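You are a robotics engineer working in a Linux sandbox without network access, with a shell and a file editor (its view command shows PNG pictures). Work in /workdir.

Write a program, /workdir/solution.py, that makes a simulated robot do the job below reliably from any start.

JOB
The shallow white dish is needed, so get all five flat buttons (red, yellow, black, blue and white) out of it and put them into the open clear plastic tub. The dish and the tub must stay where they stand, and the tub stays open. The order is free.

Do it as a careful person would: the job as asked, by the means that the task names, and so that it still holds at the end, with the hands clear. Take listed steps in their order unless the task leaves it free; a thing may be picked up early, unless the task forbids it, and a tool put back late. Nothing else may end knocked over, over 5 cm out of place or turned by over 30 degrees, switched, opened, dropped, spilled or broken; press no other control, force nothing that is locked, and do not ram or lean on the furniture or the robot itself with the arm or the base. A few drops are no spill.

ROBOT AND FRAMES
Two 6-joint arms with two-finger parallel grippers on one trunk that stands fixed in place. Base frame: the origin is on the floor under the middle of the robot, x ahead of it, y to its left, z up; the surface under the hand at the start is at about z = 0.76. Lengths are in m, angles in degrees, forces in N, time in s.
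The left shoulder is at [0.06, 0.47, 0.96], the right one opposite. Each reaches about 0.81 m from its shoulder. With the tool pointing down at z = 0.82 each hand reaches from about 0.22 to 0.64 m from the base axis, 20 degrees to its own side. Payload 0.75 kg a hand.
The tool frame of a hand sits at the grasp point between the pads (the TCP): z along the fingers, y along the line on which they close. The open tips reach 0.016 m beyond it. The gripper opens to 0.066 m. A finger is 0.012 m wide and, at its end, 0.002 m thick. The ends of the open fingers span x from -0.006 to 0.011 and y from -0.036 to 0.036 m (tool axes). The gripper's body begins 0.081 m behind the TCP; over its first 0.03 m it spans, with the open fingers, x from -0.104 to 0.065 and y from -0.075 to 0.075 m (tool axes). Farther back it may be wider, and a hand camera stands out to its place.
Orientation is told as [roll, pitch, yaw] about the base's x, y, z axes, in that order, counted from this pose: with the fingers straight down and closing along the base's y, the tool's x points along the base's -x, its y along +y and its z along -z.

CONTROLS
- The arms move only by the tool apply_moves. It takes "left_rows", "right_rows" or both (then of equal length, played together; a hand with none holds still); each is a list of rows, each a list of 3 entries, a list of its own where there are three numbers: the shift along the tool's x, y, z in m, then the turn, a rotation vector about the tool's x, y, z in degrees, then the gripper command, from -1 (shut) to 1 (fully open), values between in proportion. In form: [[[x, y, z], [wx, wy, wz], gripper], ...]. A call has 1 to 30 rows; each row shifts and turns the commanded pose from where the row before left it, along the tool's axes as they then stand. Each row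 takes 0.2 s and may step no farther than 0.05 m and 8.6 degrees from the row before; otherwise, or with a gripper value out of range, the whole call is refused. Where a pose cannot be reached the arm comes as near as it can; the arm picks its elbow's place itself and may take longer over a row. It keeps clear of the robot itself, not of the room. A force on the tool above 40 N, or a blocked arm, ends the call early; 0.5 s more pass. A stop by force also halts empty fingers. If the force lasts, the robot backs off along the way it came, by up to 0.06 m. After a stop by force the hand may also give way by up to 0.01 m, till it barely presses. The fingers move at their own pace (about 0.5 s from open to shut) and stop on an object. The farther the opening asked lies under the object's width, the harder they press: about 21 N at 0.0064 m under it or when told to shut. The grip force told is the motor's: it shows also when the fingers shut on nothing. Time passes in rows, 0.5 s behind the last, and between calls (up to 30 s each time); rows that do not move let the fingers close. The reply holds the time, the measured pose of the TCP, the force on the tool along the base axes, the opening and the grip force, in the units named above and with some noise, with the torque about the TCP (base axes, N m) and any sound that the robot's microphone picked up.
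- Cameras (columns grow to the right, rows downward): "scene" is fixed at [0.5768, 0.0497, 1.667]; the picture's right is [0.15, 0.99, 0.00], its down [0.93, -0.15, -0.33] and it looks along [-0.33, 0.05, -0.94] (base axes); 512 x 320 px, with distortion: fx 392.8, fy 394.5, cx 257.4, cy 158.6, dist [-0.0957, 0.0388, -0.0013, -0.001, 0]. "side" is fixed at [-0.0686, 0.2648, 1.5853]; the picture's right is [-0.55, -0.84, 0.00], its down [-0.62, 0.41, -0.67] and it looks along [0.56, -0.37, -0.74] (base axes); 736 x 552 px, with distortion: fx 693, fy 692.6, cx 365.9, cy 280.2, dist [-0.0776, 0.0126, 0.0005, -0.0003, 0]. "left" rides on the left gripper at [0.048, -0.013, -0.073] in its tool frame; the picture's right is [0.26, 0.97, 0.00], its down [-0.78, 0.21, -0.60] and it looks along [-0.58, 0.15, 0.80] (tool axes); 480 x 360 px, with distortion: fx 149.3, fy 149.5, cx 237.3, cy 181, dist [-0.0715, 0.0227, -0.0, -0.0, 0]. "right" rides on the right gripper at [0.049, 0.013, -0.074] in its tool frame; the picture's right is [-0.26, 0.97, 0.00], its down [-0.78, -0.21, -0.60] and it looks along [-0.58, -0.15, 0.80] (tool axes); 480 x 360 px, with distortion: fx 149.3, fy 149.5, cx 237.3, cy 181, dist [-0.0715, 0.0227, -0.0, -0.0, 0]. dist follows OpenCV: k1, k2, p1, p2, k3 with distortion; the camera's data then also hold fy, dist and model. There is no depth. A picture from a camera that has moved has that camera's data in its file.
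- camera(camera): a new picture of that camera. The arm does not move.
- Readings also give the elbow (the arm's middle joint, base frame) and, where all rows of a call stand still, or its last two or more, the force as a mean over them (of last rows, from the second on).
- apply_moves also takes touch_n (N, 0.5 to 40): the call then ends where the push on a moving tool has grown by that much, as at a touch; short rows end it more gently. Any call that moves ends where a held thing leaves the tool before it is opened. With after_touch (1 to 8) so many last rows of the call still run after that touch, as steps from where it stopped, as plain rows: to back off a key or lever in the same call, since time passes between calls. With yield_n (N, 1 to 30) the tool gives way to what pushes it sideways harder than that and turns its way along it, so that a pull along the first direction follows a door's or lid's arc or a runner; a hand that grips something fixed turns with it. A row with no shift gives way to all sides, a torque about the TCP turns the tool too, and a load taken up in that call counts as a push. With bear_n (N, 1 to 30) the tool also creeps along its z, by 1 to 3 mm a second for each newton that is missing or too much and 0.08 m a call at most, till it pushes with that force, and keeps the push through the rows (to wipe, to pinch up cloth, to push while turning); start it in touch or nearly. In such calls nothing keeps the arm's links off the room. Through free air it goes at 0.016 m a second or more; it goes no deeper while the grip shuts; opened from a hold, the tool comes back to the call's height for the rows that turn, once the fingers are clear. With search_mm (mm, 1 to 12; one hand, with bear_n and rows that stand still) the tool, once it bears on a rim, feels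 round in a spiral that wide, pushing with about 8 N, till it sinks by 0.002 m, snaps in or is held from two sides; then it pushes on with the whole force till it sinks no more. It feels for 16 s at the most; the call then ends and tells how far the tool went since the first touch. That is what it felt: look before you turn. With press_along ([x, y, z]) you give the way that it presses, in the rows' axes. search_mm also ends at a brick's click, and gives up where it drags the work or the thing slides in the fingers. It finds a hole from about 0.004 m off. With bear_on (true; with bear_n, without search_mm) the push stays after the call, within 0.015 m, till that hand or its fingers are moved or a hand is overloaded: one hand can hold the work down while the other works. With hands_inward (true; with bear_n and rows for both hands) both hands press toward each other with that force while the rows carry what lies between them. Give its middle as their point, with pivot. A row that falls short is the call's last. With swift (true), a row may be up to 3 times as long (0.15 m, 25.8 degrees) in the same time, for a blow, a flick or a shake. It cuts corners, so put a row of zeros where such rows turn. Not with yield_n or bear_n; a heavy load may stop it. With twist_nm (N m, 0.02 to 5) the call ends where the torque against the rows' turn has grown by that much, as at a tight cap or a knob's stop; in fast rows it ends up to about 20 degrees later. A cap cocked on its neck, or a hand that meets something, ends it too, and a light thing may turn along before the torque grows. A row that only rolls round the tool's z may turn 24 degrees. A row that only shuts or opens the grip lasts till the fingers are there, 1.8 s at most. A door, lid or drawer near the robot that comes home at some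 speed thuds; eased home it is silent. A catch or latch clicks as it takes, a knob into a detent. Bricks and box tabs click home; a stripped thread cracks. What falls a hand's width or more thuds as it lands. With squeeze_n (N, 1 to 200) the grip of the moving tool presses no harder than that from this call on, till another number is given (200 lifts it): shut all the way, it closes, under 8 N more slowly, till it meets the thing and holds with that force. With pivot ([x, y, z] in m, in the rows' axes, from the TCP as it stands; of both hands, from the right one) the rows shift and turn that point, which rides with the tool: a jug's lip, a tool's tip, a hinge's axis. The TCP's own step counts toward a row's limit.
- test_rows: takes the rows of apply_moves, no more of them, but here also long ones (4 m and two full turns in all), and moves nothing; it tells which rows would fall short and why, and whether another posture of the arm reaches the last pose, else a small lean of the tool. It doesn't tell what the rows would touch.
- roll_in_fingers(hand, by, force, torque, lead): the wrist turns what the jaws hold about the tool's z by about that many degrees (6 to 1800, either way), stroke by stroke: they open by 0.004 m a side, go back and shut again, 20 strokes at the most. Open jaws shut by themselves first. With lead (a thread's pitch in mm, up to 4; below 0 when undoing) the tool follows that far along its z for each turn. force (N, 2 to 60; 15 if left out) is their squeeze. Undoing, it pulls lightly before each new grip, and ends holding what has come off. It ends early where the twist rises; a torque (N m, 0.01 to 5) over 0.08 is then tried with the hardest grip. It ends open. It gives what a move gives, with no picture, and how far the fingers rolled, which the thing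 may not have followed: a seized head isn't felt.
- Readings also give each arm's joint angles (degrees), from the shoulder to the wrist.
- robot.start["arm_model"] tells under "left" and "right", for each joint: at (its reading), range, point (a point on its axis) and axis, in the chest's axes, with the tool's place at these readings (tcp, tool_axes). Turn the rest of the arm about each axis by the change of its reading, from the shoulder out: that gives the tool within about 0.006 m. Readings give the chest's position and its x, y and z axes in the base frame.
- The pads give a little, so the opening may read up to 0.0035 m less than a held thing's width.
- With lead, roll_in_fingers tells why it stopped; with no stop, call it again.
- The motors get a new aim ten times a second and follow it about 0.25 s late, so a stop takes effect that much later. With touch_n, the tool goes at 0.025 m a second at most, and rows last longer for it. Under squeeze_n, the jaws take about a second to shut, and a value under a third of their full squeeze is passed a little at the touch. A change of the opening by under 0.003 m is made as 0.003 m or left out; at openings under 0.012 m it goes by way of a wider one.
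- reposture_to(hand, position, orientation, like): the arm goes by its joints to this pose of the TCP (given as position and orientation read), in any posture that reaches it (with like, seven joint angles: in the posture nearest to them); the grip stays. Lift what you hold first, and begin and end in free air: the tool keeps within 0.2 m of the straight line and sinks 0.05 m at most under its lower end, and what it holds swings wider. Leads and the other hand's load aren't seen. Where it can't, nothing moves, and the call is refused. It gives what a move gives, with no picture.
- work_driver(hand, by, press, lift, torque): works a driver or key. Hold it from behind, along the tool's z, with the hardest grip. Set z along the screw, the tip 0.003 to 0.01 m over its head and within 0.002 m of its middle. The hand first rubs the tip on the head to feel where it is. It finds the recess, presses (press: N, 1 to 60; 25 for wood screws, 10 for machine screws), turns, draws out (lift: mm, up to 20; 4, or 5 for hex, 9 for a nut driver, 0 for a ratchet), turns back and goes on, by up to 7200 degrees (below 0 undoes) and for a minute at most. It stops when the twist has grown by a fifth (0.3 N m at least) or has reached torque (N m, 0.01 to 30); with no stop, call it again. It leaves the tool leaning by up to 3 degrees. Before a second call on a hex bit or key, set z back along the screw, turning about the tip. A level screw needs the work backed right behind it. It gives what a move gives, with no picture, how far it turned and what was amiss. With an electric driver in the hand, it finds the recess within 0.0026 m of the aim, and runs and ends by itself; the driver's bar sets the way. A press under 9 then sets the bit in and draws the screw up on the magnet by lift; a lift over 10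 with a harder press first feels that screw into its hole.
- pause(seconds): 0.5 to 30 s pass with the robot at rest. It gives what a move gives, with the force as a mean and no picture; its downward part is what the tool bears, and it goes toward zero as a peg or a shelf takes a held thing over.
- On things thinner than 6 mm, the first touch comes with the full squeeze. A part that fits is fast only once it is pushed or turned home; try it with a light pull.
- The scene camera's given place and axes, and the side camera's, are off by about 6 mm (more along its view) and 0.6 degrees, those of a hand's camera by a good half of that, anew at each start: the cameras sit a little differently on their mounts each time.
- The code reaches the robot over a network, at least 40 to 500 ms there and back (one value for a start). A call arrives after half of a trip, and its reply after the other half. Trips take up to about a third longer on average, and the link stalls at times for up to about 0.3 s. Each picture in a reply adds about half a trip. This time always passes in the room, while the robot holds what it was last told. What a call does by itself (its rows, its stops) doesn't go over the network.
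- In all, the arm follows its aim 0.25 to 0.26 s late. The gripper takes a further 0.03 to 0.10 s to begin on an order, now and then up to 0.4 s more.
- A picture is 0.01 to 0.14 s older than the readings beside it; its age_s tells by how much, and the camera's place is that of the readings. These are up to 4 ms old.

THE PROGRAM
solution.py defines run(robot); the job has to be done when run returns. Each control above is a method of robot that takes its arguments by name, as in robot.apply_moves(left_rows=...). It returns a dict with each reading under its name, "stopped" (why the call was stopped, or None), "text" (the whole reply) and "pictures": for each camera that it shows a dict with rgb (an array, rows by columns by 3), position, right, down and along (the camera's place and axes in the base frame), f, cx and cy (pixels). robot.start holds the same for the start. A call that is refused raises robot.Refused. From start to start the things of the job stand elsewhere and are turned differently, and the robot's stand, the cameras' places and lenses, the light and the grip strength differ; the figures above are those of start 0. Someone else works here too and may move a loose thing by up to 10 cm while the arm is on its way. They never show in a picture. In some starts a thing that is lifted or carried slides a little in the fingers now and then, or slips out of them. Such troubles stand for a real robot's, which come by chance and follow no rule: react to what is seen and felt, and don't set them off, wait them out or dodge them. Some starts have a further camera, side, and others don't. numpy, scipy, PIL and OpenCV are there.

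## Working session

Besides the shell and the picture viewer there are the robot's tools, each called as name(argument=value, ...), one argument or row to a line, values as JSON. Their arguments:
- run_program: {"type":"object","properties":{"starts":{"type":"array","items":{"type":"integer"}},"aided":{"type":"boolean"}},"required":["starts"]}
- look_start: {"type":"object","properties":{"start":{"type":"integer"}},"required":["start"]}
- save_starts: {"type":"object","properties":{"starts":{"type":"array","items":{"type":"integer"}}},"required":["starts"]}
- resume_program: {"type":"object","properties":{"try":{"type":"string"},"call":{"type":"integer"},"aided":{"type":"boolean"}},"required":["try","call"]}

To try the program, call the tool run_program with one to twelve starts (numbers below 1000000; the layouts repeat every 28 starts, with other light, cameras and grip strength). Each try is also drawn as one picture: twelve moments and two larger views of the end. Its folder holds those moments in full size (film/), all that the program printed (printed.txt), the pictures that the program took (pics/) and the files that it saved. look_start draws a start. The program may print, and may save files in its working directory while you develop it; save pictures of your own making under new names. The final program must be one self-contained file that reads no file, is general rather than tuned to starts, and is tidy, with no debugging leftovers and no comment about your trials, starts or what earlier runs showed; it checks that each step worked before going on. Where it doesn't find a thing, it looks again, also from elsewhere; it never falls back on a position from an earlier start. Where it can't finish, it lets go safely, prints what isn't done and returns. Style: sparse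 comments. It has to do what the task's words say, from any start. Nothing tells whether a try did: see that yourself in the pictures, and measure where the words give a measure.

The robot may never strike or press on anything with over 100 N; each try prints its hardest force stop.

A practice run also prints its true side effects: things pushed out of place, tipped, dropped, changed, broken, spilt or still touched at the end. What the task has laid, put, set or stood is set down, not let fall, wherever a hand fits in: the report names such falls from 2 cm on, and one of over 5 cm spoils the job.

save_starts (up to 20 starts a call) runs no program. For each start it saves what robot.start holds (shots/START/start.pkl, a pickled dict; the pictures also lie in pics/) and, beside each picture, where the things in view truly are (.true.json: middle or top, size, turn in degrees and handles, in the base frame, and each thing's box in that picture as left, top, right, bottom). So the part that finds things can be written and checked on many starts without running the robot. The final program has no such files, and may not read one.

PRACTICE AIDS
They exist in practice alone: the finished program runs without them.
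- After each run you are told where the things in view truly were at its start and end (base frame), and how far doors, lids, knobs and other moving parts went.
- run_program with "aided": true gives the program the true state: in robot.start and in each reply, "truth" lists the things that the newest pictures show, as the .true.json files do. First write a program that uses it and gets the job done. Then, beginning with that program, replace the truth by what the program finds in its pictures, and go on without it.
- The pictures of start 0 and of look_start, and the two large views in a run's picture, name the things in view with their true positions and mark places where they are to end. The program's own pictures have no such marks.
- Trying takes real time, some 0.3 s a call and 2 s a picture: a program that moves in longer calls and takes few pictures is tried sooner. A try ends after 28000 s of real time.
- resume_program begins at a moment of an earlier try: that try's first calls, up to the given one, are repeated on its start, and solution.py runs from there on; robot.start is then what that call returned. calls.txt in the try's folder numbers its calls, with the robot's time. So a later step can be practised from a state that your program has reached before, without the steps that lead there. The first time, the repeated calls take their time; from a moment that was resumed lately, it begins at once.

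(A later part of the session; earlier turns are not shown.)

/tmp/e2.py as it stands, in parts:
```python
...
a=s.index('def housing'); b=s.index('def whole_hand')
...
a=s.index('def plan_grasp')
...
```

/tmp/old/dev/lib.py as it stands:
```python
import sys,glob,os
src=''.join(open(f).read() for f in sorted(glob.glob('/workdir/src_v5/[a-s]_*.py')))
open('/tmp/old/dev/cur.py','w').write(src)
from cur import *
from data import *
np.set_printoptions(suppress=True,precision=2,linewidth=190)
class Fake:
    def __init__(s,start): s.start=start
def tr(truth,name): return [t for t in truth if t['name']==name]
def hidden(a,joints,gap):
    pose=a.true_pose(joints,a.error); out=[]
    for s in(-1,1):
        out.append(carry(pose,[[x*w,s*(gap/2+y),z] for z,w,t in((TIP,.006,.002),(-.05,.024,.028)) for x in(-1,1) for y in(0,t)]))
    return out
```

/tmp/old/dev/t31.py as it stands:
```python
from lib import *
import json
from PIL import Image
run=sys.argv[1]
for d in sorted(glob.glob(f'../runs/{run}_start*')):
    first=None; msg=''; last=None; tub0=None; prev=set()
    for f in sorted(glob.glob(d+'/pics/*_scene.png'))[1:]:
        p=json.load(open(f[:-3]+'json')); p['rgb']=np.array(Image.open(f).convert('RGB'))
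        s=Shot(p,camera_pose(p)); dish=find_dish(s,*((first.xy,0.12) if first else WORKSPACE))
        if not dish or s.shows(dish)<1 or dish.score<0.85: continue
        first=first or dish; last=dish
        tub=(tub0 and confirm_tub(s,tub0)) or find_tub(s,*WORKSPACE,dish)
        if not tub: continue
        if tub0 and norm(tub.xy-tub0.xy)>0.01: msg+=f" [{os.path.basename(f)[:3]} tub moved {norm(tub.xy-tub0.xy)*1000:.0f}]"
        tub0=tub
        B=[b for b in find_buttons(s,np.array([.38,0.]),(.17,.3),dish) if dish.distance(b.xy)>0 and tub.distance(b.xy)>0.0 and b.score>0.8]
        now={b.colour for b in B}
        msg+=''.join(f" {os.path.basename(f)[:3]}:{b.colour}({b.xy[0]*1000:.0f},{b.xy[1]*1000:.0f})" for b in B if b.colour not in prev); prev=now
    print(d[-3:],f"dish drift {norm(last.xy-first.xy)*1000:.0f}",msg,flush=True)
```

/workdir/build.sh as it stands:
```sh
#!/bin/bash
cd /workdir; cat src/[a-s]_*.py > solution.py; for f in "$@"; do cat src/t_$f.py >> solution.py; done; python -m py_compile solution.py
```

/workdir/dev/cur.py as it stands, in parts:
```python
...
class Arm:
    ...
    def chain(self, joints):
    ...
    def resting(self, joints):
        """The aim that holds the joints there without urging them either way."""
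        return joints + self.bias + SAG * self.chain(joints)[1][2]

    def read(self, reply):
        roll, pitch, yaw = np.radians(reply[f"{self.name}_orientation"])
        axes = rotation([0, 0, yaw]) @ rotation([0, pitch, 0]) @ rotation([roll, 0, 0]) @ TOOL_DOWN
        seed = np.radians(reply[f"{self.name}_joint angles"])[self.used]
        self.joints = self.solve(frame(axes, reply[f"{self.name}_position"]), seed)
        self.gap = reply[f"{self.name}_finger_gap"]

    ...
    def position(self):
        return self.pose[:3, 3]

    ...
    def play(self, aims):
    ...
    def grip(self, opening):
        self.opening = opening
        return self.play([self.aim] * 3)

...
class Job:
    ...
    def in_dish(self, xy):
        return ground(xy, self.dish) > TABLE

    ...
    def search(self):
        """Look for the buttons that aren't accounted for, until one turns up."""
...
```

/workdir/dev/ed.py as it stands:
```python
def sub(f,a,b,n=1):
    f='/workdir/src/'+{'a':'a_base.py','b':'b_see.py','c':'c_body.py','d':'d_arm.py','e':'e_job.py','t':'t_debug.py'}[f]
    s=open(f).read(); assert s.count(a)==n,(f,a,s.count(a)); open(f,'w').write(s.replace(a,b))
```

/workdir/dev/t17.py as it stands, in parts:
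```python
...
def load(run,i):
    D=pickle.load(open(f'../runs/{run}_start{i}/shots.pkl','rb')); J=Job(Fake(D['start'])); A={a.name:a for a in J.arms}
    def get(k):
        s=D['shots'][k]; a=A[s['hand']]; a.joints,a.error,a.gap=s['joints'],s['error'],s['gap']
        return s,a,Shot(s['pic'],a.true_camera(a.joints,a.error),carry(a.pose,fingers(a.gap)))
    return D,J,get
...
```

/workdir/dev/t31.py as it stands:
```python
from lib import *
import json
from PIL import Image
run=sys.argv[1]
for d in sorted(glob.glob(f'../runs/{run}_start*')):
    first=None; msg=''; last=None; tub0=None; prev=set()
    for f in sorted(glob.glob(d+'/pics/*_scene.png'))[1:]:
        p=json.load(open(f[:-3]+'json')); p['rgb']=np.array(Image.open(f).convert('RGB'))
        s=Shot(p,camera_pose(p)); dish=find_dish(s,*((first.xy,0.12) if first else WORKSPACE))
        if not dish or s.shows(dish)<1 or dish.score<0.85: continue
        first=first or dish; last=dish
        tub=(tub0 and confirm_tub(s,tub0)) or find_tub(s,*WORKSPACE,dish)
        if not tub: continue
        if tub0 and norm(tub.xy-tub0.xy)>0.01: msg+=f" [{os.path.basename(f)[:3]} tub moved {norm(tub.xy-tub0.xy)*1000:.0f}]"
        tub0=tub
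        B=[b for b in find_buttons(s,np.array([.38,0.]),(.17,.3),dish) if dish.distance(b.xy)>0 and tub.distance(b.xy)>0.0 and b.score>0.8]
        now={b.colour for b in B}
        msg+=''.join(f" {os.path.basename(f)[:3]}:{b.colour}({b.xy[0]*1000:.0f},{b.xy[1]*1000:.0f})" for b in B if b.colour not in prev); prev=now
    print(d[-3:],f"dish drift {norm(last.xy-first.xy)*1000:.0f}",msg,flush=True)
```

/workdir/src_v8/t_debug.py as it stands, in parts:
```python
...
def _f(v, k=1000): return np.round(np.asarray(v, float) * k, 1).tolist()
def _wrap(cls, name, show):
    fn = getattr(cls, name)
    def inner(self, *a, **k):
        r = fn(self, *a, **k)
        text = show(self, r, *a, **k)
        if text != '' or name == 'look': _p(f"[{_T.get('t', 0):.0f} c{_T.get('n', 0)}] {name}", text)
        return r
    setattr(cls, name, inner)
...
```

View /workdir/runs/052_start229/film.png

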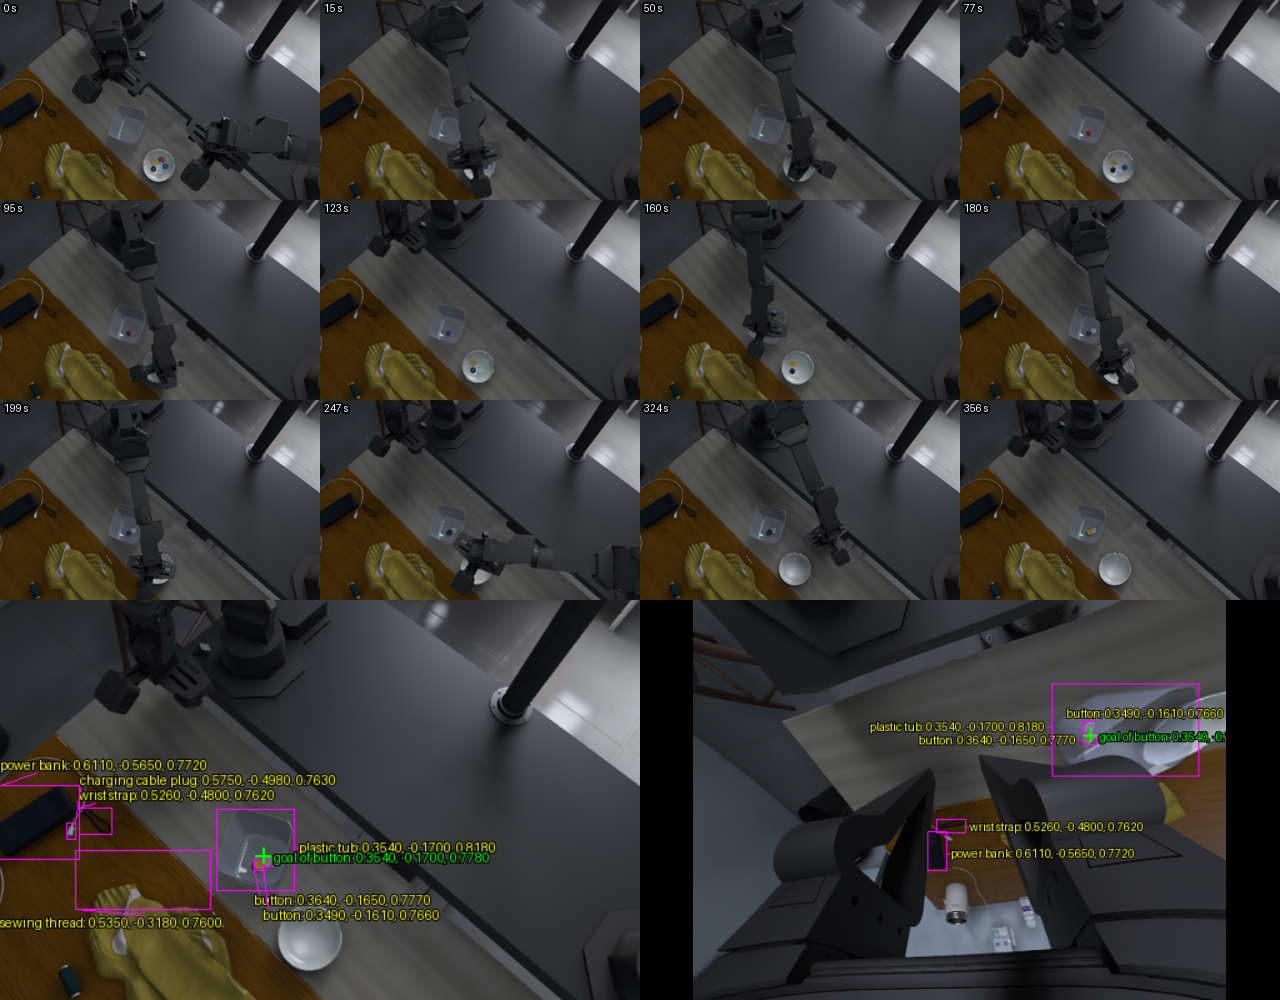

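```bash
cd /workdir; ls runs/052_start229/pics | grep png | sed -n 18,50p | tr '\n' ' '; echo; cat runs/052_start229/pics/025_right.json 2>/dev/null | head -c 900; echo; grep -l "drift\|drag" dev/*.py src_v*/*.py | tr '\n' ' '; echo; cat src/t_debug.py; cat dev/lib.py; for v in 1 2 3 4; do echo == v$v; sed -n '/def touch_down/,/def shot/p' src_v$v/d_arm.py; done | head -120
```

```text
048_scene.png 051_right.png 053_right.png 054_scene.png 056_right.png 058_right.png 070_right.png 075_right.png 078_scene.png 081_right.png 083_right.png 084_scene.png 086_right.png 099_right.png 104_right.png 107_scene.png 109_right.png 112_right.png 113_scene.png 115_scene.png 116_scene.png 118_right.png 121_right.png 122_scene.png 124_right.png 136_right.png 141_right.png 143_scene.png 145_left.png 147_left.png 150_left.png 152_left.png 154_scene.png 

dev/cur.py dev/e4.py dev/final_a.py dev/final_b.py dev/final_c.py dev/t31.py src_v1/e_job.py src_v2/d_arm.py src_v2/e_job.py src_v3/d_arm.py src_v3/e_job.py src_v4/d_arm.py src_v4/e_job.py src_v5/d_arm.py src_v5/e_job.py src_v6/d_arm.py src_v6/e_job.py src_v7/d_arm.py src_v7/e_job.py src_v7g/d_arm.py src_v7g/e_job.py src_v8/d_arm.py src_v8/e_job.py 


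import pickle, time
_T0 = time.time()
_LOG = open("log.txt", "w"); _SHOTS = []; _T = {}
def _p(*a): print(*a, file=_LOG, flush=True)
def _f(v, k=1000): return np.round(np.asarray(v, float) * k, 1).tolist()
def _wrap(cls, name, show):
    fn = getattr(cls, name)
    def inner(self, *a, **k):
        r = fn(self, *a, **k)
        text = show(self, r, *a, **k)
        if text != '' or name == 'look': _p(f"[{_T.get('t', 0):.0f} c{_T.get('n', 0)}] {name}", text)
        return r
    setattr(cls, name, inner)
_SEEN = {}
def _watch(T):
    for t in T or []:
        if t['name'] in ('button dish', 'plastic tub'):
            c = np.array(t['centre'])
            if t['name'] not in _SEEN or norm(c - _SEEN[t['name']]) > 0.0018:
                _SEEN[t['name']] = c; _p(f"[{_T.get('t', 0):.0f} c{_T.get('n', 0)}] ==== TRUE", t['name'], _f(c), t['yaw'], t['tilt'])
class _Robot:
    def __init__(s, r): s.r = r; s.start = r.start; s.Refused = r.Refused; _watch(r.start.get('truth'))
    def apply_moves(s, **k):
        o = s.r.apply_moves(**k); _T['t'] = o['time']; _T['n'] = _T.get('n', 0) + 1; _T['o'] = o; [_p(f"[{_T['t']:.0f} c{_T['n']}] ==== SHORT", v) for q, v in o.items() if 'out of reach' in q]; return o
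    def camera(s, **k):
        o = s.r.camera(**k); _T['n'] = _T.get('n', 0) + 1; _T['pic'] = o['pictures'][k['camera']]; _T['truth'] = o.get('truth'); _watch(_T['truth']); return o
_wrap(Arm, "move", lambda a, r, *g, **k: f"{a.name[0]} to {_f(g[-1][:3, 3])} yaw {np.degrees(yaw_and_lean(g[-1])[0]):.0f} lean {np.degrees(norm(yaw_and_lean(g[-1])[1])):.0f} err {_f(a.position - g[-1][:3, 3])} rot {_f(turn_of(a.pose[:3, :3] @ g[-1][:3, :3].T), 57.3)} gap {a.gap * 1000:.1f} F {_T['o'][a.name + '_force']} {'' if r else '==== FAIL'} {(_T['o']['stopped'] or '')[:70]}")
_wrap(Arm, "play", lambda a, r, g: f"{len(g)} z {_f(a.position)}" if len(g) == 1 else '')
_wrap(Arm, "grip", lambda a, r, *g, **k: f"{a.name[0]} gap {a.gap * 1000:.1f} at {_f(a.position)} {_T['o'][a.name + '_grasp_force']} F {_T['o'][a.name + '_force']} {_T['o']['stopped'] or ''}")
_wrap(Arm, "calibrate", lambda a, r: f"{a.name[0]} n{len(a.matches)} j {_f(a.error[:6], 57.3)} s {_f(a.error[6:12])} {_f(a.error[12:], 57.3)} rms {np.sqrt(np.mean([(a.locate(x, a.error) - a.locate(y, a.error)) ** 2 for x, y in a.matches])) * 1000:.2f}")
def _shot(a, r):
    _SHOTS.append(dict(hand=a.name, joints=a.joints, gap=a.gap, error=a.error, pic=_T['pic'], truth=_T['truth'], n=_T['n'])); return len(_SHOTS) - 1
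_wrap(Arm, "shot", _shot)
_wrap(Job, "check_tub", lambda j, r, s, v, *a: f"{v[1]} {_f(r.xy)} {r.score:.2f} {r.scale:.3f} {'==== BLIND' if r is j.tub else ''}" if r else "==== NOTUB")
_wrap(Job, "look", lambda j, r, *a, **k: " ".join(f"{c}{_f(b.xy)}{b.score:.2f}" for c, b in r.items()))
_wrap(Job, "survey", lambda j, r: f"{r} dish {j.dish and _f(j.dish.xy)} tub {j.tub and _f(j.tub.xy)} {j.tub and round(j.tub.score, 2)} cpu {time.process_time():.0f} wall {time.time() - _T0:.0f}")
for _n in ("pick", "deliver", "set_down", "calibrate"):
    _wrap(Job, _n, lambda j, r, a, *b: f"==== {a.name} {b} -> {r} tub {_f(j.tub.xy)} {j.tub.score:.2f} {j.tub.scale:.3f} done {sorted(j.done)} lying {sorted(j.lying)} holds {a.holds()}")
_wrap(Job, "search", lambda j, r: f"==== lying {[(c, _f(b.xy)) for c, b in j.lying.items()]} done {sorted(j.done)}")
_wrap(Job, "dismiss", lambda j, r, c: f"==== {c}")
_wrap(Arm, "touch_down", lambda a, r, g: f"==== {r} lean {np.degrees(norm(yaw_and_lean(g)[1])):.0f} gap {a.gap * 1000:.0f} at {_f(a.position - g[:3, 3])} F {_T['o'][a.name + '_force']}")
_run = run
def run(robot):
    try:
        _run(_Robot(robot))
    finally:
        pickle.dump(dict(start=robot.start, shots=_SHOTS), open("shots.pkl", "wb"))
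import sys,glob,os
src=''.join(open(f).read() for f in sorted(glob.glob('/workdir/src/[a-s]_*.py')))
open('/workdir/dev/cur.py','w').write(src)
from cur import *
from data import *
np.set_printoptions(suppress=True,precision=2,linewidth=190)
class Fake:
    def __init__(s,start): s.start=start
def tr(truth,name): return [t for t in truth if t['name']==name]
def hidden(a,joints,gap):
    pose=a.true_pose(joints,a.error); out=[]
    for s in(-1,1):
        out.append(carry(pose,[[x*w,s*(gap/2+y),z] for z,w,t in((TIP,.006,.002),(-.05,.024,.028)) for x in(-1,1) for y in(0,t)]))
    return out
== v1
    def touch_down(self, goal):
        """Sink to a pose in which the fingertips stand on the ground; False if there is none."""
        self.move(shifted(goal, [0, 0, 0.004 if self.touches else 0.007]), step=0.004)
        self.grip(self.opening, rows=6, bear_n=2)
        return abs(self.position[2] - goal[2, 3]) < 0.008

    def shot(self):
== v2
    def touch_down(self, goal):
        """Sink by small steps till the fingertips rest on the ground; False if it isn't where it should be."""
        for _ in range(3):
            if not self.move(shifted(goal, [0, 0, 0.009]), step=0.004):
                return False
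            if norm(self.position[:2] - goal[:2, 3]) < 0.001:
                break
        doubt = 0.003 if self.touches else 0.007
        if not self.move(at_level(self.pose, goal[2, 3] + doubt / 2 + 0.001), step=0.004):
            return False
        pose, joints, lead = self.chain(self.joints)[0], self.joints, self.aim - self.joints
        heights = [np.inf, self.position[2] - goal[2, 3]]
        for depth in np.arange(1, 12) * 0.0015:
            # Fingers that close while they touch the dish drag it along, so they narrow beforehand.
            if self.touches and heights[-1] < 0.003:
                self.opening = min(self.opening, SNUG)
            joints = self.solve(shifted(pose, [0, 0, -depth]), joints)
            if not self.play([joints + lead]):
                return False
            heights.append(self.position[2] - goal[2, 3])
            if heights[-3] - heights[-1] < 0.0007:
                return self.play([self.joints + lead]) and heights[-1] < doubt
        return False

    def lift(self, height):
        eased = (shifted(self.pose, [0, 0, rise]) for rise in (0.002, 0.006))
        return self.move(*eased, at_level(self.pose, height), step=0.02)

    def shot(self):
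== v3
    def touch_down(self, goal):
        """Sink by small steps till the fingertips rest on the ground; False if it isn't where it should be."""
        for _ in range(3):
            if not self.move(shifted(goal, [0, 0, 0.009]), step=0.004):
                return False
            if norm(self.position[:2] - goal[:2, 3]) < 0.001:
                break
        doubt = 0.003 if self.touches else 0.007
        if not self.move(at_level(self.pose, goal[2, 3] + doubt / 2 + 0.001), step=0.004):
            return False
        pose, joints, lead = self.chain(self.joints)[0], self.joints, self.aim - self.joints
        heights = [np.inf, self.position[2] - goal[2, 3]]
        for depth in np.arange(1, 12) * 0.0015:
            # Fingers that close while they touch the dish drag it along, so they narrow beforehand.
            if self.touches and heights[-1] < 0.003:
                self.opening = min(self.opening, SNUG)
            joints = self.solve(shifted(pose, [0, 0, -depth]), joints)
            if not self.play([joints + lead]):
                return False
            heights.append(self.position[2] - goal[2, 3])
            if heights[-3] - heights[-1] < 0.0007:
                return self.play([self.joints + lead]) and heights[-1] < doubt
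        return False

    def lift(self, height):
        eased = (shifted(self.pose, [0, 0, rise]) for rise in (0.002, 0.006))
        return self.move(*eased, at_level(self.pose, height), step=0.02)

    def shot(self):
== v4
    def touch_down(self, goal):
        """Sink by small steps till the fingertips rest on the ground; False if it isn't where it should be."""
        for _ in range(3):
            if not self.move(shifted(goal, [0, 0, 0.009]), step=0.004):
                return False
            if norm(self.position[:2] - goal[:2, 3]) < 0.001:
                break
        doubt = 0.003 if self.touches else 0.007
        if not self.move(at_level(self.pose, goal[2, 3] + doubt / 2 + 0.001), step=0.004):
            return False
        pose, joints, lead = self.chain(self.joints)[0], self.joints, self.aim - self.joints
        heights = [np.inf, np.inf, self.position[2] - goal[2, 3]]
        for depth in np.arange(1, 14) * 0.0015:
            # Fingers that close while they touch the dish drag it along, so they narrow beforehand.
            if self.touches and heights[-1] < 0.003:
                self.opening = min(self.opening, SNUG_GAP)
            joints = self.solve(shifted(pose, [0, 0, -depth]), joints)
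            if not self.play([joints + lead]):
                return False
            heights.append(self.position[2] - goal[2, 3])
            expected = self.touches and heights[-1] < 0.0015
            if heights[-3 if expected else -4] - heights[-1] < 0.0007:
                if not self.play([self.joints + lead]):
                    return False
                heights.append(self.position[2] - goal[2, 3])
                if heights[-2] - heights[-1] < 0.0007:
                    return heights[-1] < doubt
        return False

    def lift(self, height):
        eased = (shifted(self.pose, [0, 0, rise]) for rise in (0.002, 0.006))
        return self.move(*eased, at_level(self.pose, height), step=0.02)

    def shot(self):
```

```bash
cd /workdir; ls runs | tail -30 | tr '\n' ' '; echo; grep -n "play\|touch_down\|grip\|TRUE button\|pick\| move " runs/051_start215/log.txt | cut -c1-190 | sed -n 1,75p
```

```text
047_start205 047_start212 047_start9 048_start9 049_start9 050_start86 051_start162 051_start215 051_start216 051_start217 051_start218 051_start219 051_start220 051_start221 051_start222 051_start223 051_start86 051_start9 052_start224 052_start225 052_start226 052_start227 052_start228 052_start229 052_start230 052_start231 052_start232 052_start233 052_start234 052_start235 
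2:[0 c0] ==== TRUE button dish [480.0, 200.0, 772.0] -90.0 0
3:[3 c1] move r to [280.0, -400.0, 1000.0] yaw 0 lean 0 err [-1.8, -1.2, 1.2] rot [0.9, -0.1, 0.0] gap 65.9 F [9.9, 5.1, 4.1]  
4:[5 c2] move l to [280.0, 400.0, 1000.0] yaw 0 lean 0 err [0.3, -0.3, 2.4] rot [-0.7, -0.7, -0.0] gap 65.9 F [11.5, -4.6, 6.6]  
7:[12 c5] move l to [471.7, 199.7, 927.0] yaw -33 lean 0 err [-3.6, -0.5, -1.0] rot [0.6, 0.1, 0.0] gap 30.0 F [-17.8, 11.6, -3.7]  
10:[15 c7] move l to [488.2, 224.7, 927.0] yaw -93 lean 0 err [1.1, -0.9, 0.9] rot [-0.1, -0.1, 0.2] gap 30.0 F [-18.0, 9.3, -3.2]  
13:[19 c9] move l to [455.2, 174.6, 927.0] yaw 26 lean 0 err [0.9, 0.9, 0.3] rot [0.1, 0.0, -0.0] gap 30.0 F [10.0, -7.2, 0.4]  
16:[22 c11] move l to [471.7, 199.7, 927.0] yaw -33 lean 0 err [-0.3, 0.4, -0.2] rot [0.0, 0.2, -0.1] gap 30.0 F [-0.2, -1.0, -4.3]  
20:[25 c13] move l to [280.0, 400.0, 1000.0] yaw 0 lean 0 err [-1.2, -1.7, -1.5] rot [-0.1, -0.6, 0.0] gap 30.0 F [11.3, -4.4, 2.3]  
24:[30 c15] move l to [461.7, 218.6, 927.0] yaw 38 lean 0 err [0.4, 3.9, 1.5] rot [0.0, 0.1, -0.0] gap 34.0 F [-16.2, 10.5, -3.5]  
28:[33 c17] move l to [461.6, 218.8, 825.0] yaw 38 lean 0 err [2.4, -2.4, 1.0] rot [0.0, 0.2, 0.1] gap 34.0 F [5.4, -4.0, 5.5]  
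33:[36 c20] move l to [461.8, 218.5, 793.0] yaw 38 lean 0 err [0.1, 1.4, -2.5] rot [-0.1, -0.0, 0.1] gap 34.0 F [4.1, -3.7, 5.4]  
37:[38 c22] move l to [461.6, 218.5, 789.0] yaw 38 lean 0 err [-1.1, 1.0, -1.5] rot [0.3, 0.4, -0.3] gap 34.0 F [-11.1, 6.5, 3.3]  
38:[39 c23] move l to [461.6, 218.5, 789.0] yaw 38 lean 0 err [-1.4, 0.2, -3.4] rot [0.1, 0.1, -0.0] gap 34.0 F [15.6, -9.7, -5.3]  
39:[40 c24] move l to [461.6, 218.5, 789.0] yaw 38 lean 0 err [-0.5, 0.7, -0.4] rot [0.2, 0.5, 0.1] gap 34.0 F [-5.5, 2.9, -7.5]  
40:[41 c25] move l to [461.1, 219.2, 784.5] yaw 38 lean 1 err [1.9, -0.8, 0.7] rot [-0.2, -0.6, 0.0] gap 34.0 F [-0.4, 1.6, 5.9]  
41:[42 c26] play 1 z [463.4, 218.3, 784.6]
42:[42 c27] play 1 z [463.1, 218.3, 783.7]
43:[43 c28] play 1 z [462.8, 218.8, 781.8]
44:[44 c29] play 1 z [462.9, 218.7, 780.8]
45:[45 c30] play 1 z [462.9, 218.7, 779.4]
46:[46 c31] play 1 z [463.0, 218.6, 779.3]
47:[46 c32] play 1 z [463.2, 218.5, 779.3]
48:[47 c33] play 1 z [463.3, 218.4, 779.3]
49:[48 c34] play 1 z [463.2, 218.5, 779.3]
50:[48 c34] touch_down ==== True lean 0 gap 34 at [1.6, -0.0, -0.7] F [-4.0, 2.4, 5.5]
51:[49 c35] grip l gap 20.5 at [463.0, 218.4, 779.2] 26.2 F [2.0, -1.7, 5.0] 
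52:[51 c36] move l to [463.0, 218.4, 825.0] yaw 38 lean 0 err [-2.2, 1.4, -0.6] rot [0.2, 0.2, -0.1] gap 20.5 F [-3.0, 0.5, -9.7]  
54:[51 c36] pick ==== left ('blue',) -> True tub [449.9, -105.1] 0.76 0.999 done [] lying ['black', 'red', 'white', 'yellow'] holds True
55:[58 c37] move l to [341.7, 19.5, 825.0] yaw -98 lean 0 err [3.0, 0.7, 1.3] rot [0.0, -0.4, 0.1] gap 20.5 F [-11.7, 20.1, 0.7]  
56:[59 c38] move l to [341.7, 19.5, 821.0] yaw -98 lean 0 err [0.4, -0.7, 1.8] rot [0.1, -0.1, -0.1] gap 20.5 F [2.6, -2.8, 5.1]  
57:[62 c39] move l to [341.7, 19.5, 785.0] yaw -98 lean 0 err [-0.3, -0.8, 0.0] rot [-0.3, -0.1, 0.0] gap 20.5 F [-2.2, 3.2, 4.2]  
58:[63 c40] move l to [341.4, 18.7, 778.5] yaw -97 lean 0 err [0.0, 0.0, 0.6] rot [0.0, -0.0, -0.1] gap 20.5 F [2.2, -6.5, 4.5]  
59:[64 c41] play 1 z [341.2, 18.9, 777.9]
60:[65 c42] play 1 z [341.0, 19.9, 775.1]
61:[66 c43] play 1 z [341.0, 19.9, 775.0]
62:[66 c44] play 1 z [341.1, 19.8, 775.0]
63:[67 c45] play 1 z [341.1, 19.9, 775.0]
64:[67 c45] touch_down ==== True lean 0 gap 20 at [-0.6, 0.4, -1.0] F [9.4, -14.7, 9.0]
65:[70 c46] grip l gap 30.5 at [341.5, 20.5, 775.4] 0.1 F [-6.8, 11.2, -0.6] 
66:[72 c47] move l to [341.5, 20.5, 825.0] yaw -98 lean 0 err [-2.1, 0.4, -5.4] rot [0.3, 0.6, 0.0] gap 30.5 F [-1.1, 3.8, -8.4]  
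67:[72 c48] ==== TRUE button dish [484.0, 194.0, 772.0] -90.0 0
71:[76 c49] move l to [280.0, 400.0, 1000.0] yaw 0 lean 0 err [0.5, -1.8, -0.5] rot [-0.5, -0.5, -0.3] gap 30.5 F [11.3, -3.9, 2.2]  
73:[83 c51] move r to [342.4, 21.9, 927.0] yaw 60 lean 5 err [-4.6, 5.3, 2.0] rot [-0.4, -0.6, -0.4] gap 30.0 F [-12.4, -22.7, -5.2]  
76:[86 c53] move r to [316.3, 36.8, 927.0] yaw 0 lean 5 err [1.3, -1.9, -3.6] rot [-0.3, 0.1, 0.3] gap 30.0 F [-11.0, -23.2, -4.5]  
79:[90 c55] move r to [368.4, 6.9, 927.0] yaw 120 lean 5 err [-0.7, 0.5, 0.7] rot [0.3, -0.0, -0.2] gap 30.0 F [-7.0, -7.0, 0.6]  
82:[93 c57] move r to [342.4, 21.9, 927.0] yaw 60 lean 5 err [-1.4, -2.9, -4.9] rot [-0.7, 0.3, 0.1] gap 30.0 F [0.1, -3.3, -5.6]  
86:[95 c59] move r to [450.0, -105.3, 927.0] yaw 43 lean 0 err [1.0, 1.8, -3.3] rot [0.5, 0.1, -0.1] gap 30.0 F [-0.3, 0.9, -1.0]  
89:[98 c61] move r to [280.0, -400.0, 1000.0] yaw 0 lean 0 err [-1.6, -1.0, -0.1] rot [0.5, -0.1, 0.2] gap 30.0 F [9.6, 4.0, 1.6]  
93:[103 c63] move r to [347.1, 19.8, 927.0] yaw 38 lean 0 err [-0.9, -0.5, 9.0] rot [4.5, -3.5, -0.4] gap 34.0 F [-11.6, -20.7, -2.9]  
97:[106 c65] move r to [344.9, 21.2, 821.7] yaw 38 lean 5 err [0.7, 3.3, 1.0] rot [0.3, 0.1, -0.2] gap 34.0 F [2.1, 3.7, 4.9]  
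100:[106 c66] pick ==== right ('blue',) -> False tub [449.9, -105.1] 0.77 0.998 done [] lying ['black', 'blue', 'red', 'white', 'yellow'] holds False
101:[110 c67] move r to [280.0, -400.0, 1000.0] yaw 0 lean 0 err [-3.7, 0.3, -6.4] rot [0.3, 1.3, 0.4] gap 34.0 F [11.0, 4.4, 2.3]  
103:[118 c69] move r to [364.8, -21.4, 927.0] yaw 128 lean 20 err [0.7, 3.4, -0.1] rot [4.6, -4.0, 0.1] gap 34.0 F [-11.8, -21.5, -2.6]  
106:[124 c71] move r to [376.5, -48.7, 927.0] yaw -45 lean 25 err [-1.5, -1.1, -7.2] rot [-0.9, 0.4, -0.1] gap 34.0 F [13.2, 24.5, -0.5]  
107:[126 c72] move r to [376.5, -48.7, 823.1] yaw -45 lean 25 err [0.6, 3.4, 2.7] rot [0.6, -0.0, 0.0] gap 34.0 F [2.2, 5.0, 5.1]  
112:[128 c75] move r to [382.3, -50.1, 791.1] yaw -45 lean 25 err [-2.0, 0.9, 0.4] rot [-0.1, -0.3, 0.3] gap 34.0 F [0.5, 4.9, 4.5]  
116:[130 c77] move r to [382.3, -48.7, 787.1] yaw -45 lean 25 err [-0.4, -2.3, -0.2] rot [-0.1, 0.4, 0.0] gap 34.0 F [-10.0, -17.8, 2.9]  
117:[131 c78] move r to [382.3, -48.7, 787.1] yaw -45 lean 25 err [2.0, 0.1, 1.1] rot [-0.0, -0.1, -0.4] gap 34.0 F [-10.7, -18.7, 3.0]  
118:[132 c79] move r to [382.3, -48.7, 787.1] yaw -45 lean 25 err [0.1, -1.5, -5.5] rot [-0.0, 0.1, 0.3] gap 34.0 F [12.9, 20.5, -6.8]  
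119:[133 c80] move r to [382.4, -50.2, 782.6] yaw -45 lean 25 err [-1.0, -1.6, -0.3] rot [-0.5, 0.2, -0.2] gap 34.0 F [3.8, 5.9, -6.4]  
120:[134 c81] play 1 z [381.5, -51.7, 782.6]
121:[134 c82] play 1 z [381.5, -51.6, 782.8]
122:[135 c83] play 1 z [381.3, -50.7, 782.8]
123:[136 c84] play 1 z [380.1, -51.1, 783.2]
124:[136 c84] touch_down ==== True lean 25 gap 34 at [-2.2, -2.4, 5.1] F [6.7, 9.8, -6.3]
125:[138 c85] grip r gap 0.0 at [379.6, -50.4, 783.0] 20.6 F [7.7, 12.6, -6.3] 
126:[139 c86] grip r gap 34.0 at [379.6, -50.2, 783.5] 0.0 F [5.3, 7.9, -4.8] 
127:[140 c87] move r to [379.6, -50.2, 825.0] yaw -45 lean 25 err [-1.0, -1.4, -2.6] rot [-0.3, 0.2, -0.0] gap 34.0 F [2.0, 2.9, -8.3]  
128:[140 c87] pick ==== right ('blue',) -> False tub [450.0, -105.2] 0.78 0.999 done [] lying ['black', 'blue', 'red', 'white', 'yellow'] holds False
129:[144 c88] move r to [280.0, -400.0, 1000.0] yaw 0 lean 0 err [-1.2, -1.6, -1.3] rot [0.8, 0.0, -0.3] gap 34.0 F [11.0, 3.9, 1.4]  
131:[150 c90] move l to [460.5, 185.3, 927.0] yaw -15 lean 0 err [-1.4, -0.8, 0.5] rot [0.7, 0.0, 0.2] gap 34.3 F [-17.4, 12.7, -5.0]  
134:[153 c92] move l to [460.3, 185.5, 825.0] yaw -15 lean 0 err [1.8, 1.6, 2.1] rot [-0.3, 0.0, -0.2] gap 34.3 F [4.1, -3.1, 5.4]  
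139:[156 c95] move l to [458.2, 186.3, 793.0] yaw -15 lean 0 err [-0.2, -0.6, 2.0] rot [-0.2, -0.1, 0.3] gap 34.3 F [4.6, -2.3, 4.2]  
143:[158 c97] move l to [458.9, 186.3, 789.0] yaw -15 lean 0 err [-0.5, -0.9, 0.7] rot [-0.2, -0.1, -0.1] gap 34.3 F [-5.6, 2.9, 4.3]  
144:[159 c98] move l to [458.9, 186.3, 789.0] yaw -15 lean 0 err [-0.8, 0.7, -1.0] rot [0.1, 0.1, -0.2] gap 34.3 F [-9.3, 5.4, 2.3]  
```

```bash
cd /workdir/dev; cat ed.py; cat summ.sh; cat > f4.py <<'E'
from ed import sub
sub('d', '''    def lift(self, goal):
''', '''    def unload(self):
        """Fingers that close while they press on the dish drag it along, so the shoulder first takes the load."""
        height, aim = self.position[2], self.aim.copy()
        for share in np.arange(0.4, 1.8, 0.07):
            aim[1] = self.resting(self.joints)[1] + share * self.friction[1] * np.sign(self.chain(self.joints)[1][2, 1])
            if not self.play([aim.copy()]) or self.position[2] > height + 0.0003:
                break
        self.play([self.resting(self.joints)])

    def lift(self, goal):
''')
sub('e', '''        arm.grip(0)
''', '''        if self.in_dish(arm.load.xy):
            arm.unload()
        arm.grip(0)
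''')
sub('t', '''_run = run
''', '''_wrap(Arm, "unload", lambda a, r: f"==== at {_f(a.position)} F {_T['o'][a.name + '_force']}")
_run = run
''')
E
python f4.py; cd ..; ./build.sh debug; echo ok
```

```text
def sub(f,a,b,n=1):
    f='/workdir/src/'+{'a':'a_base.py','b':'b_see.py','c':'c_body.py','d':'d_arm.py','e':'e_job.py','t':'t_debug.py'}[f]
    s=open(f).read(); assert s.count(a)==n,(f,a,s.count(a)); open(f,'w').write(s.replace(a,b))
#!/bin/bash
# usage: summ.sh RUN  (one line of events per start)
for d in /workdir/runs/$1_start*; do echo -n "${d##*start}: "; grep '====' $d/log.txt | sed -E -e 's/.*touch_down ==== (.).* lean ([0-9]+) gap.* at \[(.*), (.*), (.*)\] F.*/\1\2:\5/' -e 's/.*pick ==== (.).*-> True.*/P\1/; s/.*pick ==== (.)[a-z]* \(.([a-z]*).*-> False.*/MISS\1-\2/' -e 's/.*deliver ==== .*holds False/D/; s/.*deliver ==== .*/NODELIVER/; s/.*set_down ==== .*holds False/S/; s/.*set_down.*/NOSET/' -e 's/.*calibrate ==== (.).*-> True.*/c\1/; s/.*calibrate ====.*/NOCAL/; s/.*search ====.*/search/; s/.*dismiss ==== (.*)/DISMISS-\1/' -e 's/.*==== (BLIND|NOTUB|SHORT).*/\1/' -e 's/.*TRUE button dish \[([-0-9]*).0, ([-0-9]*).0.*/dish(\1,\2)/; s/.*TRUE plastic tub \[([-0-9]*).0, ([-0-9]*).0.*/tub(\1,\2)/; s/.*FAIL.*left the tool.*/SLIP/; s/.*FAIL.*stopped.*/STOP/; s/.*FAIL.*/HELD/' | tr '\n' ' '; echo; done
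ok
```

run_program(
  starts=[229,235,224],
  aided=true,
)

```text
start 229: the program ran to its end; ended at 396 s after 218 calls; force stops 0; side effects: none; picture: runs/053_start229/film.png
truly, at the start (base frame, m): button middle [0.38, -0.023, 0.766], turned -90.0 degrees; plastic tub middle [0.355, -0.17, 0.818], turned 117.0 degrees; button middle [0.358, -0.007, 0.766], turned -90.0 degrees; button middle [0.402, -0.007, 0.766], turned -90.0 degrees; button middle [0.366, 0.019, 0.766], turned -90.0 degrees; button middle [0.394, 0.019, 0.766], turned -90.0 degrees; button dish middle [0.38, 0.0, 0.772], turned -90.0 degrees; sewing thread middle [0.535, -0.318, 0.76]
truly, at the end (base frame, m): button middle [0.352, -0.178, 0.77], turned -114.0 degrees; plastic tub middle [0.355, -0.17, 0.818], turned 117.0 degrees; button middle [0.369, -0.165, 0.766], turned 168.0 degrees; button middle [0.369, -0.161, 0.777], turned -155.0 degrees; button middle [0.368, -0.167, 0.769], turned 158.0 degrees; button middle [0.371, -0.161, 0.773], turned -135.0 degrees; wrist strap middle [0.526, -0.48, 0.762]; sewing thread middle [0.535, -0.318, 0.76]; charging cable plug middle [0.575, -0.498, 0.763], turned -54.0 degrees; power bank middle [0.611, -0.565, 0.772], turned -101.0 degrees; handwritten list middle [0.644, 0.427, 0.76], its own corners [[0.517, 0.441, 0.76], [0.588, 0.312, 0.76], [0.772, 0.412, 0.76], [0.701, 0.542, 0.76]], 100% lying open
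All buttons are in the tub.

start 235: the program ran to its end; ended at 293 s after 162 calls; force stops 0; side effects: none; picture: runs/053_start235/film.png
truly, at the start (base frame, m): button middle [0.38, 0.077, 0.766], turned -90.0 degrees; plastic tub middle [0.397, -0.061, 0.818], turned -178.0 degrees; button middle [0.358, 0.093, 0.766], turned -90.0 degrees; button middle [0.402, 0.093, 0.766], turned -90.0 degrees; button middle [0.366, 0.119, 0.766], turned -90.0 degrees; button middle [0.394, 0.119, 0.766], turned -90.0 degrees; button dish middle [0.38, 0.1, 0.772], turned -90.0 degrees; sewing thread middle [0.535, -0.218, 0.76]
truly, at the end (base frame, m): button middle [0.367, -0.075, 0.768], turned 12.0 degrees; plastic tub middle [0.397, -0.062, 0.818], turned -178.0 degrees; button middle [0.389, -0.076, 0.769], turned 100.0 degrees; button middle [0.39, -0.08, 0.773], turned 115.0 degrees; button middle [0.387, -0.074, 0.766], turned 57.0 degrees; button middle [0.377, -0.055, 0.766], turned 110.0 degrees; wrist strap middle [0.526, -0.38, 0.762]; charging cable plug middle [0.575, -0.398, 0.763], turned -54.0 degrees; button dish middle [0.384, 0.098, 0.772], turned -91.0 degrees; sewing thread middle [0.535, -0.218, 0.76]; power bank middle [0.611, -0.465, 0.772], turned -101.0 degrees; handwritten list middle [0.644, 0.527, 0.76], its own corners [[0.517, 0.541, 0.76], [0.588, 0.412, 0.76], [0.772, 0.512, 0.76], [0.701, 0.642, 0.76]], 100% lying open
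All buttons are in the tub.

start 224: the program ran to its end; ended at 259 s after 164 calls; force stops 0; side effects: none; picture: runs/053_start224/film.png
truly, at the start (base frame, m): button middle [0.43, 0.127, 0.766], turned -90.0 degrees; plastic tub middle [0.383, -0.044, 0.818], turned 152.0 degrees; button middle [0.408, 0.143, 0.766], turned -90.0 degrees; button middle [0.452, 0.143, 0.766], turned -90.0 degrees; button middle [0.416, 0.169, 0.766], turned -90.0 degrees; button middle [0.444, 0.169, 0.766], turned -90.0 degrees; button dish middle [0.43, 0.15, 0.772], turned -90.0 degrees; threaded needle middle [0.541, -0.003, 0.76], turned -9.0 degrees; sewing thread middle [0.585, -0.168, 0.76]
truly, at the end (base frame, m): button middle [0.388, -0.049, 0.769], turned -3.0 degrees; plastic tub middle [0.385, -0.045, 0.818], turned 152.0 degrees; button middle [0.391, -0.049, 0.766], turned 137.0 degrees; button middle [0.382, -0.048, 0.773], turned 111.0 degrees; button middle [0.41, -0.062, 0.766], turned 17.0 degrees; button middle [0.405, -0.036, 0.769], turned 141.0 degrees; button dish middle [0.432, 0.146, 0.772], turned -90.0 degrees; wrist strap middle [0.576, -0.33, 0.762]; power bank middle [0.661, -0.415, 0.772], turned -101.0 degrees
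All buttons are in the tub.
```

```bash
cd /workdir/dev; ./summ.sh 053 | sed -E 's/\[[0-9]+ c[0-9]+\] unload ==== at \[[^]]*\] F \[[^]]*\]/u/g'; python t31.py 053; cat > t51.py <<'E'
import re,sys,glob,numpy as np
for d in sorted(glob.glob(f'/workdir/runs/{sys.argv[1]}_start*')):
    L=open(d+'/log.txt').read().split('\n'); print(d[-3:])
    for i,l in enumerate(L):
        if 'unload ====' in l:
            j=max(k for k in range(i) if 'touch_down' in L[k]); z0=eval(L[j-1].split(' z ')[1])
            zs=np.array([eval(x.split(' z ')[1]) for x in L[j+1:i] if ' z ' in x])-z0
            g=re.search(r'gap ([0-9.]+) at (\[.*?\])',L[i+1])
            print('  ',re.search(r'lean.*?\]',L[j])[0],'rise',zs[:,2].round(1).tolist(),'xy',zs[-1,:2].round(1),'grip',g[1],(np.array(eval(g[2]))-z0).round(1))
        if 'TRUE button dish' in l: print('      ',l.split('dish')[1])
E
python t51.py 053
```

```text
224: tub(383,-44) dish(430,150) search cl T0:-2.7 u Pl D T0:-0.9 u Pl D T0:-0.0 u Pl D T0:-0.4 u Pl dish(430,148) D T0:-0.2 u Pl dish(432,146) tub(385,-45) D 
229: tub(355,-170) dish(380,0) search cr T0:2.2 u HELD Pr D T0:0.5 u HELD Pr dish(382,2) D T10:-0.3 u Pr D T0:0.2 u Pr D T0:0.0 u MISSr-black cl T15:-0.7 u Pl T0:-0.0 S T0:1.0 Pr D 
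235: tub(397,-61) dish(380,100) search cl T0:-1.2 u Pl D T0:-0.3 u Pl D T0:-0.2 u Pl dish(383,98) D T0:0.1 u Pl D T10:-0.2 u Pl D 
224 dish drift 4 
229 dish drift 3 
235 dish drift 4 
224
        [430.0, 150.0, 772.0] -90.0 0
   lean 0 gap 34 at [-0.2, 0.3, -2.7] rise [0.3, 0.3] xy [-0.3  0.4] grip 20.5 [0.1 0.3 0.6]
   lean 0 gap 24 at [0.3, -0.9, -0.9] rise [0.2, 0.3, 0.4, 0.7] xy [-1.1 -0.4] grip 20.3 [-2.   0.4  0.9]
   lean 0 gap 24 at [-0.7, 0.5, -0.0] rise [0.2, 0.3, 0.3] xy [0. 0.] grip 20.3 [-0.1  0.1  0.3]
   lean 0 gap 24 at [0.5, 0.9, -0.4] rise [0.3, 0.2, 0.3, 0.3] xy [ 0.3 -0.2] grip 20.3 [ 0.3 -0.8  0.5]
        [430.0, 148.0, 772.0] -90.0 0
   lean 0 gap 24 at [1.1, -0.3, -0.2] rise [0.3, 0.4, 0.4] xy [ 0.1 -0.3] grip 20.3 [ 0.1 -0.4  0.5]
        [432.0, 146.0, 772.0] -90.0 0
229
        [380.0, 0.0, 772.0] -90.0 0
   lean 0 gap 34 at [-1.3, -1.2, 2.2] rise [0.1, 0.4, 0.5] xy [-0.2 -1.9] grip 20.3 [-0.3 -1.6  0.7]
   lean 0 gap 25 at [-0.7, 2.0, 0.5] rise [0.2, 0.5, 0.1] xy [0.3 0.7] grip 20.3 [0.  0.  0.4]
        [382.0, 2.0, 772.0] -91.0 0
   lean 10 gap 24 at [-0.9, -1.2, -0.3] rise [0.2, 0.4, 0.1] xy [ 0.3 -0.2] grip 20.3 [ 0.1 -0.2  0.3]
   lean 0 gap 24 at [-0.3, 0.4, 0.2] rise [0.1, 0.3, 0.0] xy [ 0.  -0.1] grip 20.3 [-0.3 -0.6  0.3]
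   lean 0 gap 24 at [0.0, -0.2, 0.0] rise [0.5, 3.8] xy [1.2 1.5] grip 0.0 [1.8 2.4 6.6]
   lean 15 gap 34 at [-0.6, -1.1, -0.7] rise [-0.1, 0.4, 0.1] xy [-0.7  0.6] grip 20.3 [-0.6  1.3  0.3]
235
        [380.0, 100.0, 772.0] -90.0 0
   lean 0 gap 35 at [0.0, 0.2, -1.2] rise [0.2, 0.4, 0.4] xy [-0.3 -0.2] grip 20.5 [ 0.  -0.2  0.5]
   lean 0 gap 25 at [-0.1, 0.7, -0.3] rise [0.2, 0.3, 0.4, 0.7] xy [ 0.2 -0.8] grip 20.8 [ 0.5 -0.6  0.8]
   lean 0 gap 25 at [0.5, -0.7, -0.2] rise [0.3, 0.4, 0.3] xy [-0.2  0. ] grip 20.5 [-0.2 -0.1  0.4]
        [383.0, 98.0, 772.0] -91.0 0
   lean 0 gap 25 at [-0.3, -0.3, 0.1] rise [0.1, 0.1, 0.2, 0.3, 0.2] xy [0.4 0. ] grip 20.8 [ 0.4 -0.1  0.4]
   lean 10 gap 25 at [-1.5, 0.0, -0.2] rise [0.2, 0.3, 0.4] xy [0.2 0.2] grip 20.5 [-0.1 -0.3  0.7]
```

```bash
cd /workdir; grep -n "play\|touch_down\|grip\|unload\|pick\| move " runs/053_start229/log.txt | cut -c1-170 | grep -B12 -A2 "FAIL\|gap 0.0 at" | head -70
```

```text
37:[48 c22] move r to [367.0, -7.2, 789.0] yaw 105 lean 0 err [0.5, -0.1, -1.3] rot [0.0, 0.1, -0.1] gap 34.0 F [11.7, 17.6, -2.2]  
38:[50 c23] move r to [367.5, -7.3, 784.5] yaw 105 lean 0 err [-1.6, -0.9, -2.2] rot [0.1, 0.1, -0.3] gap 34.0 F [-3.5, -6.9, 6.0]  
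39:[51 c24] play 1 z [365.6, -8.5, 782.2]
40:[52 c25] play 1 z [365.6, -8.4, 782.2]
41:[53 c26] play 1 z [365.7, -8.4, 782.2]
42:[54 c27] play 1 z [365.7, -8.4, 782.2]
43:[54 c27] touch_down ==== True lean 0 gap 34 at [-1.3, -1.2, 2.2] F [-5.7, -10.1, 5.1]
44:[55 c28] play 1 z [365.5, -8.8, 782.3]
45:[56 c29] play 1 z [365.1, -10.0, 782.6]
46:[57 c30] play 1 z [365.5, -10.3, 782.7]
47:[57 c30] unload ==== at [365.5, -10.3, 782.7] F [-0.3, 0.0, -2.4]
48:[59 c31] grip r gap 20.3 at [365.4, -10.0, 782.9] 26.6 F [-2.5, -3.6, -0.3] 
49:[61 c32] move r to [365.4, -10.0, 825.0] yaw 105 lean 1 err [-0.4, -3.7, -7.8] rot [-0.8, 0.5, 0.1] gap 20.3 F [-1.1, -2.1, -8.8] ==== FAIL 
51:[61 c32] pick ==== right ('red',) -> True tub [362.5, -169.4] 0.66 0.981 done [] lying ['black', 'blue', 'white', 'yellow'] holds True
52:[66 c33] move r to [376.8, -162.1, 927.0] yaw 27 lean 0 err [-0.9, -0.8, -3.1] rot [-0.3, 0.6, 0.2] gap 20.5 F [13.8, 15.0, -1.1]  
--
79:[102 c50] move r to [371.4, 17.0, 789.0] yaw 142 lean 0 err [0.4, -2.6, -3.2] rot [-0.2, 0.2, 0.1] gap 34.6 F [-1.0, -3.4, -4.9]  
80:[104 c51] move r to [371.4, 17.0, 789.0] yaw 142 lean 0 err [-0.3, 0.5, 1.4] rot [-0.0, 0.2, 0.2] gap 34.6 F [-6.7, -12.7, -2.8]  
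81:[105 c52] move r to [371.1, 17.5, 782.5] yaw 143 lean 0 err [-1.1, 0.1, -2.1] rot [-0.1, -0.1, -0.3] gap 34.4 F [-2.5, -5.7, 6.0]  
82:[106 c53] play 1 z [370.5, 18.7, 780.4]
83:[107 c54] play 1 z [370.7, 18.9, 780.4]
84:[108 c55] play 1 z [370.7, 18.9, 780.5]
85:[108 c55] touch_down ==== True lean 0 gap 25 at [-0.7, 2.0, 0.5] F [-10.4, -17.8, 6.5]
86:[110 c56] play 1 z [370.8, 19.0, 780.7]
87:[111 c57] play 1 z [370.9, 19.1, 781.0]
88:[112 c58] play 1 z [371.0, 19.6, 780.6]
89:[112 c58] unload ==== at [371.0, 19.6, 780.6] F [0.5, 0.7, -0.9]
90:[113 c59] grip r gap 20.3 at [370.7, 18.9, 780.9] 27.1 F [-9.7, -15.6, -0.3] 
91:[115 c60] move r to [370.7, 18.9, 825.0] yaw 142 lean 0 err [-1.1, -3.8, -9.3] rot [-0.8, 0.5, 0.0] gap 20.3 F [-0.5, -0.2, -8.4] ==== FAIL 
93:[115 c60] pick ==== right ('blue',) -> True tub [362.7, -170.2] 0.68 0.974 done ['red'] lying ['black', 'white', 'yellow'] holds True
94:[121 c61] move r to [377.0, -163.1, 927.0] yaw 26 lean 0 err [-1.5, -0.3, -5.1] rot [0.1, 0.3, 0.1] gap 20.3 F [12.7, 14.5, -0.2]  
--
196:[246 c130] move r to [414.0, -9.4, 793.0] yaw -15 lean 0 err [1.0, 2.0, 1.4] rot [-0.1, -0.0, 0.0] gap 34.4 F [-17.6, -23.1, 3.2]  
200:[250 c132] move r to [414.0, -9.1, 789.0] yaw -15 lean 0 err [1.0, 0.8, -2.2] rot [0.2, -0.2, -0.0] gap 34.4 F [19.0, 27.2, -6.3]  
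201:[251 c133] move r to [414.0, -9.1, 789.0] yaw -15 lean 0 err [-0.6, -1.2, -2.8] rot [-0.2, 0.1, -0.0] gap 34.4 F [19.8, 27.3, -6.8]  
202:[252 c134] move r to [414.0, -9.1, 789.0] yaw -15 lean 0 err [-0.7, -0.9, -0.2] rot [-0.1, 0.1, -0.0] gap 34.4 F [13.8, 19.9, -6.9]  
203:[254 c135] move r to [413.3, -10.0, 782.5] yaw -15 lean 0 err [-0.4, 0.1, -2.2] rot [-0.2, 0.1, -0.0] gap 34.4 F [-12.8, -19.1, 3.3]  
204:[255 c136] play 1 z [413.7, -9.6, 780.0]
205:[256 c137] play 1 z [413.8, -9.5, 780.0]
206:[257 c138] play 1 z [414.0, -9.3, 780.0]
207:[257 c138] touch_down ==== True lean 0 gap 24 at [0.0, -0.2, 0.0] F [-1.9, -1.6, 6.2]
208:[258 c139] play 1 z [414.2, -9.3, 780.5]
209:[260 c140] play 1 z [415.2, -7.8, 783.8]
210:[260 c140] unload ==== at [415.2, -7.8, 783.8] F [-12.1, -18.4, -1.4]
211:[261 c141] grip r gap 0.0 at [415.8, -6.9, 786.6] 19.1 F [-13.8, -18.0, 0.4] 
212:[263 c142] grip r gap 34.0 at [415.9, -6.7, 786.8] 0.1 F [-9.8, -13.0, 0.1] 
213:[265 c143] move r to [415.9, -6.7, 825.0] yaw -15 lean 0 err [1.2, -0.5, -3.0] rot [-0.3, -0.0, 0.0] gap 34.0 F [0.9, 1.0, -8.4]  
```

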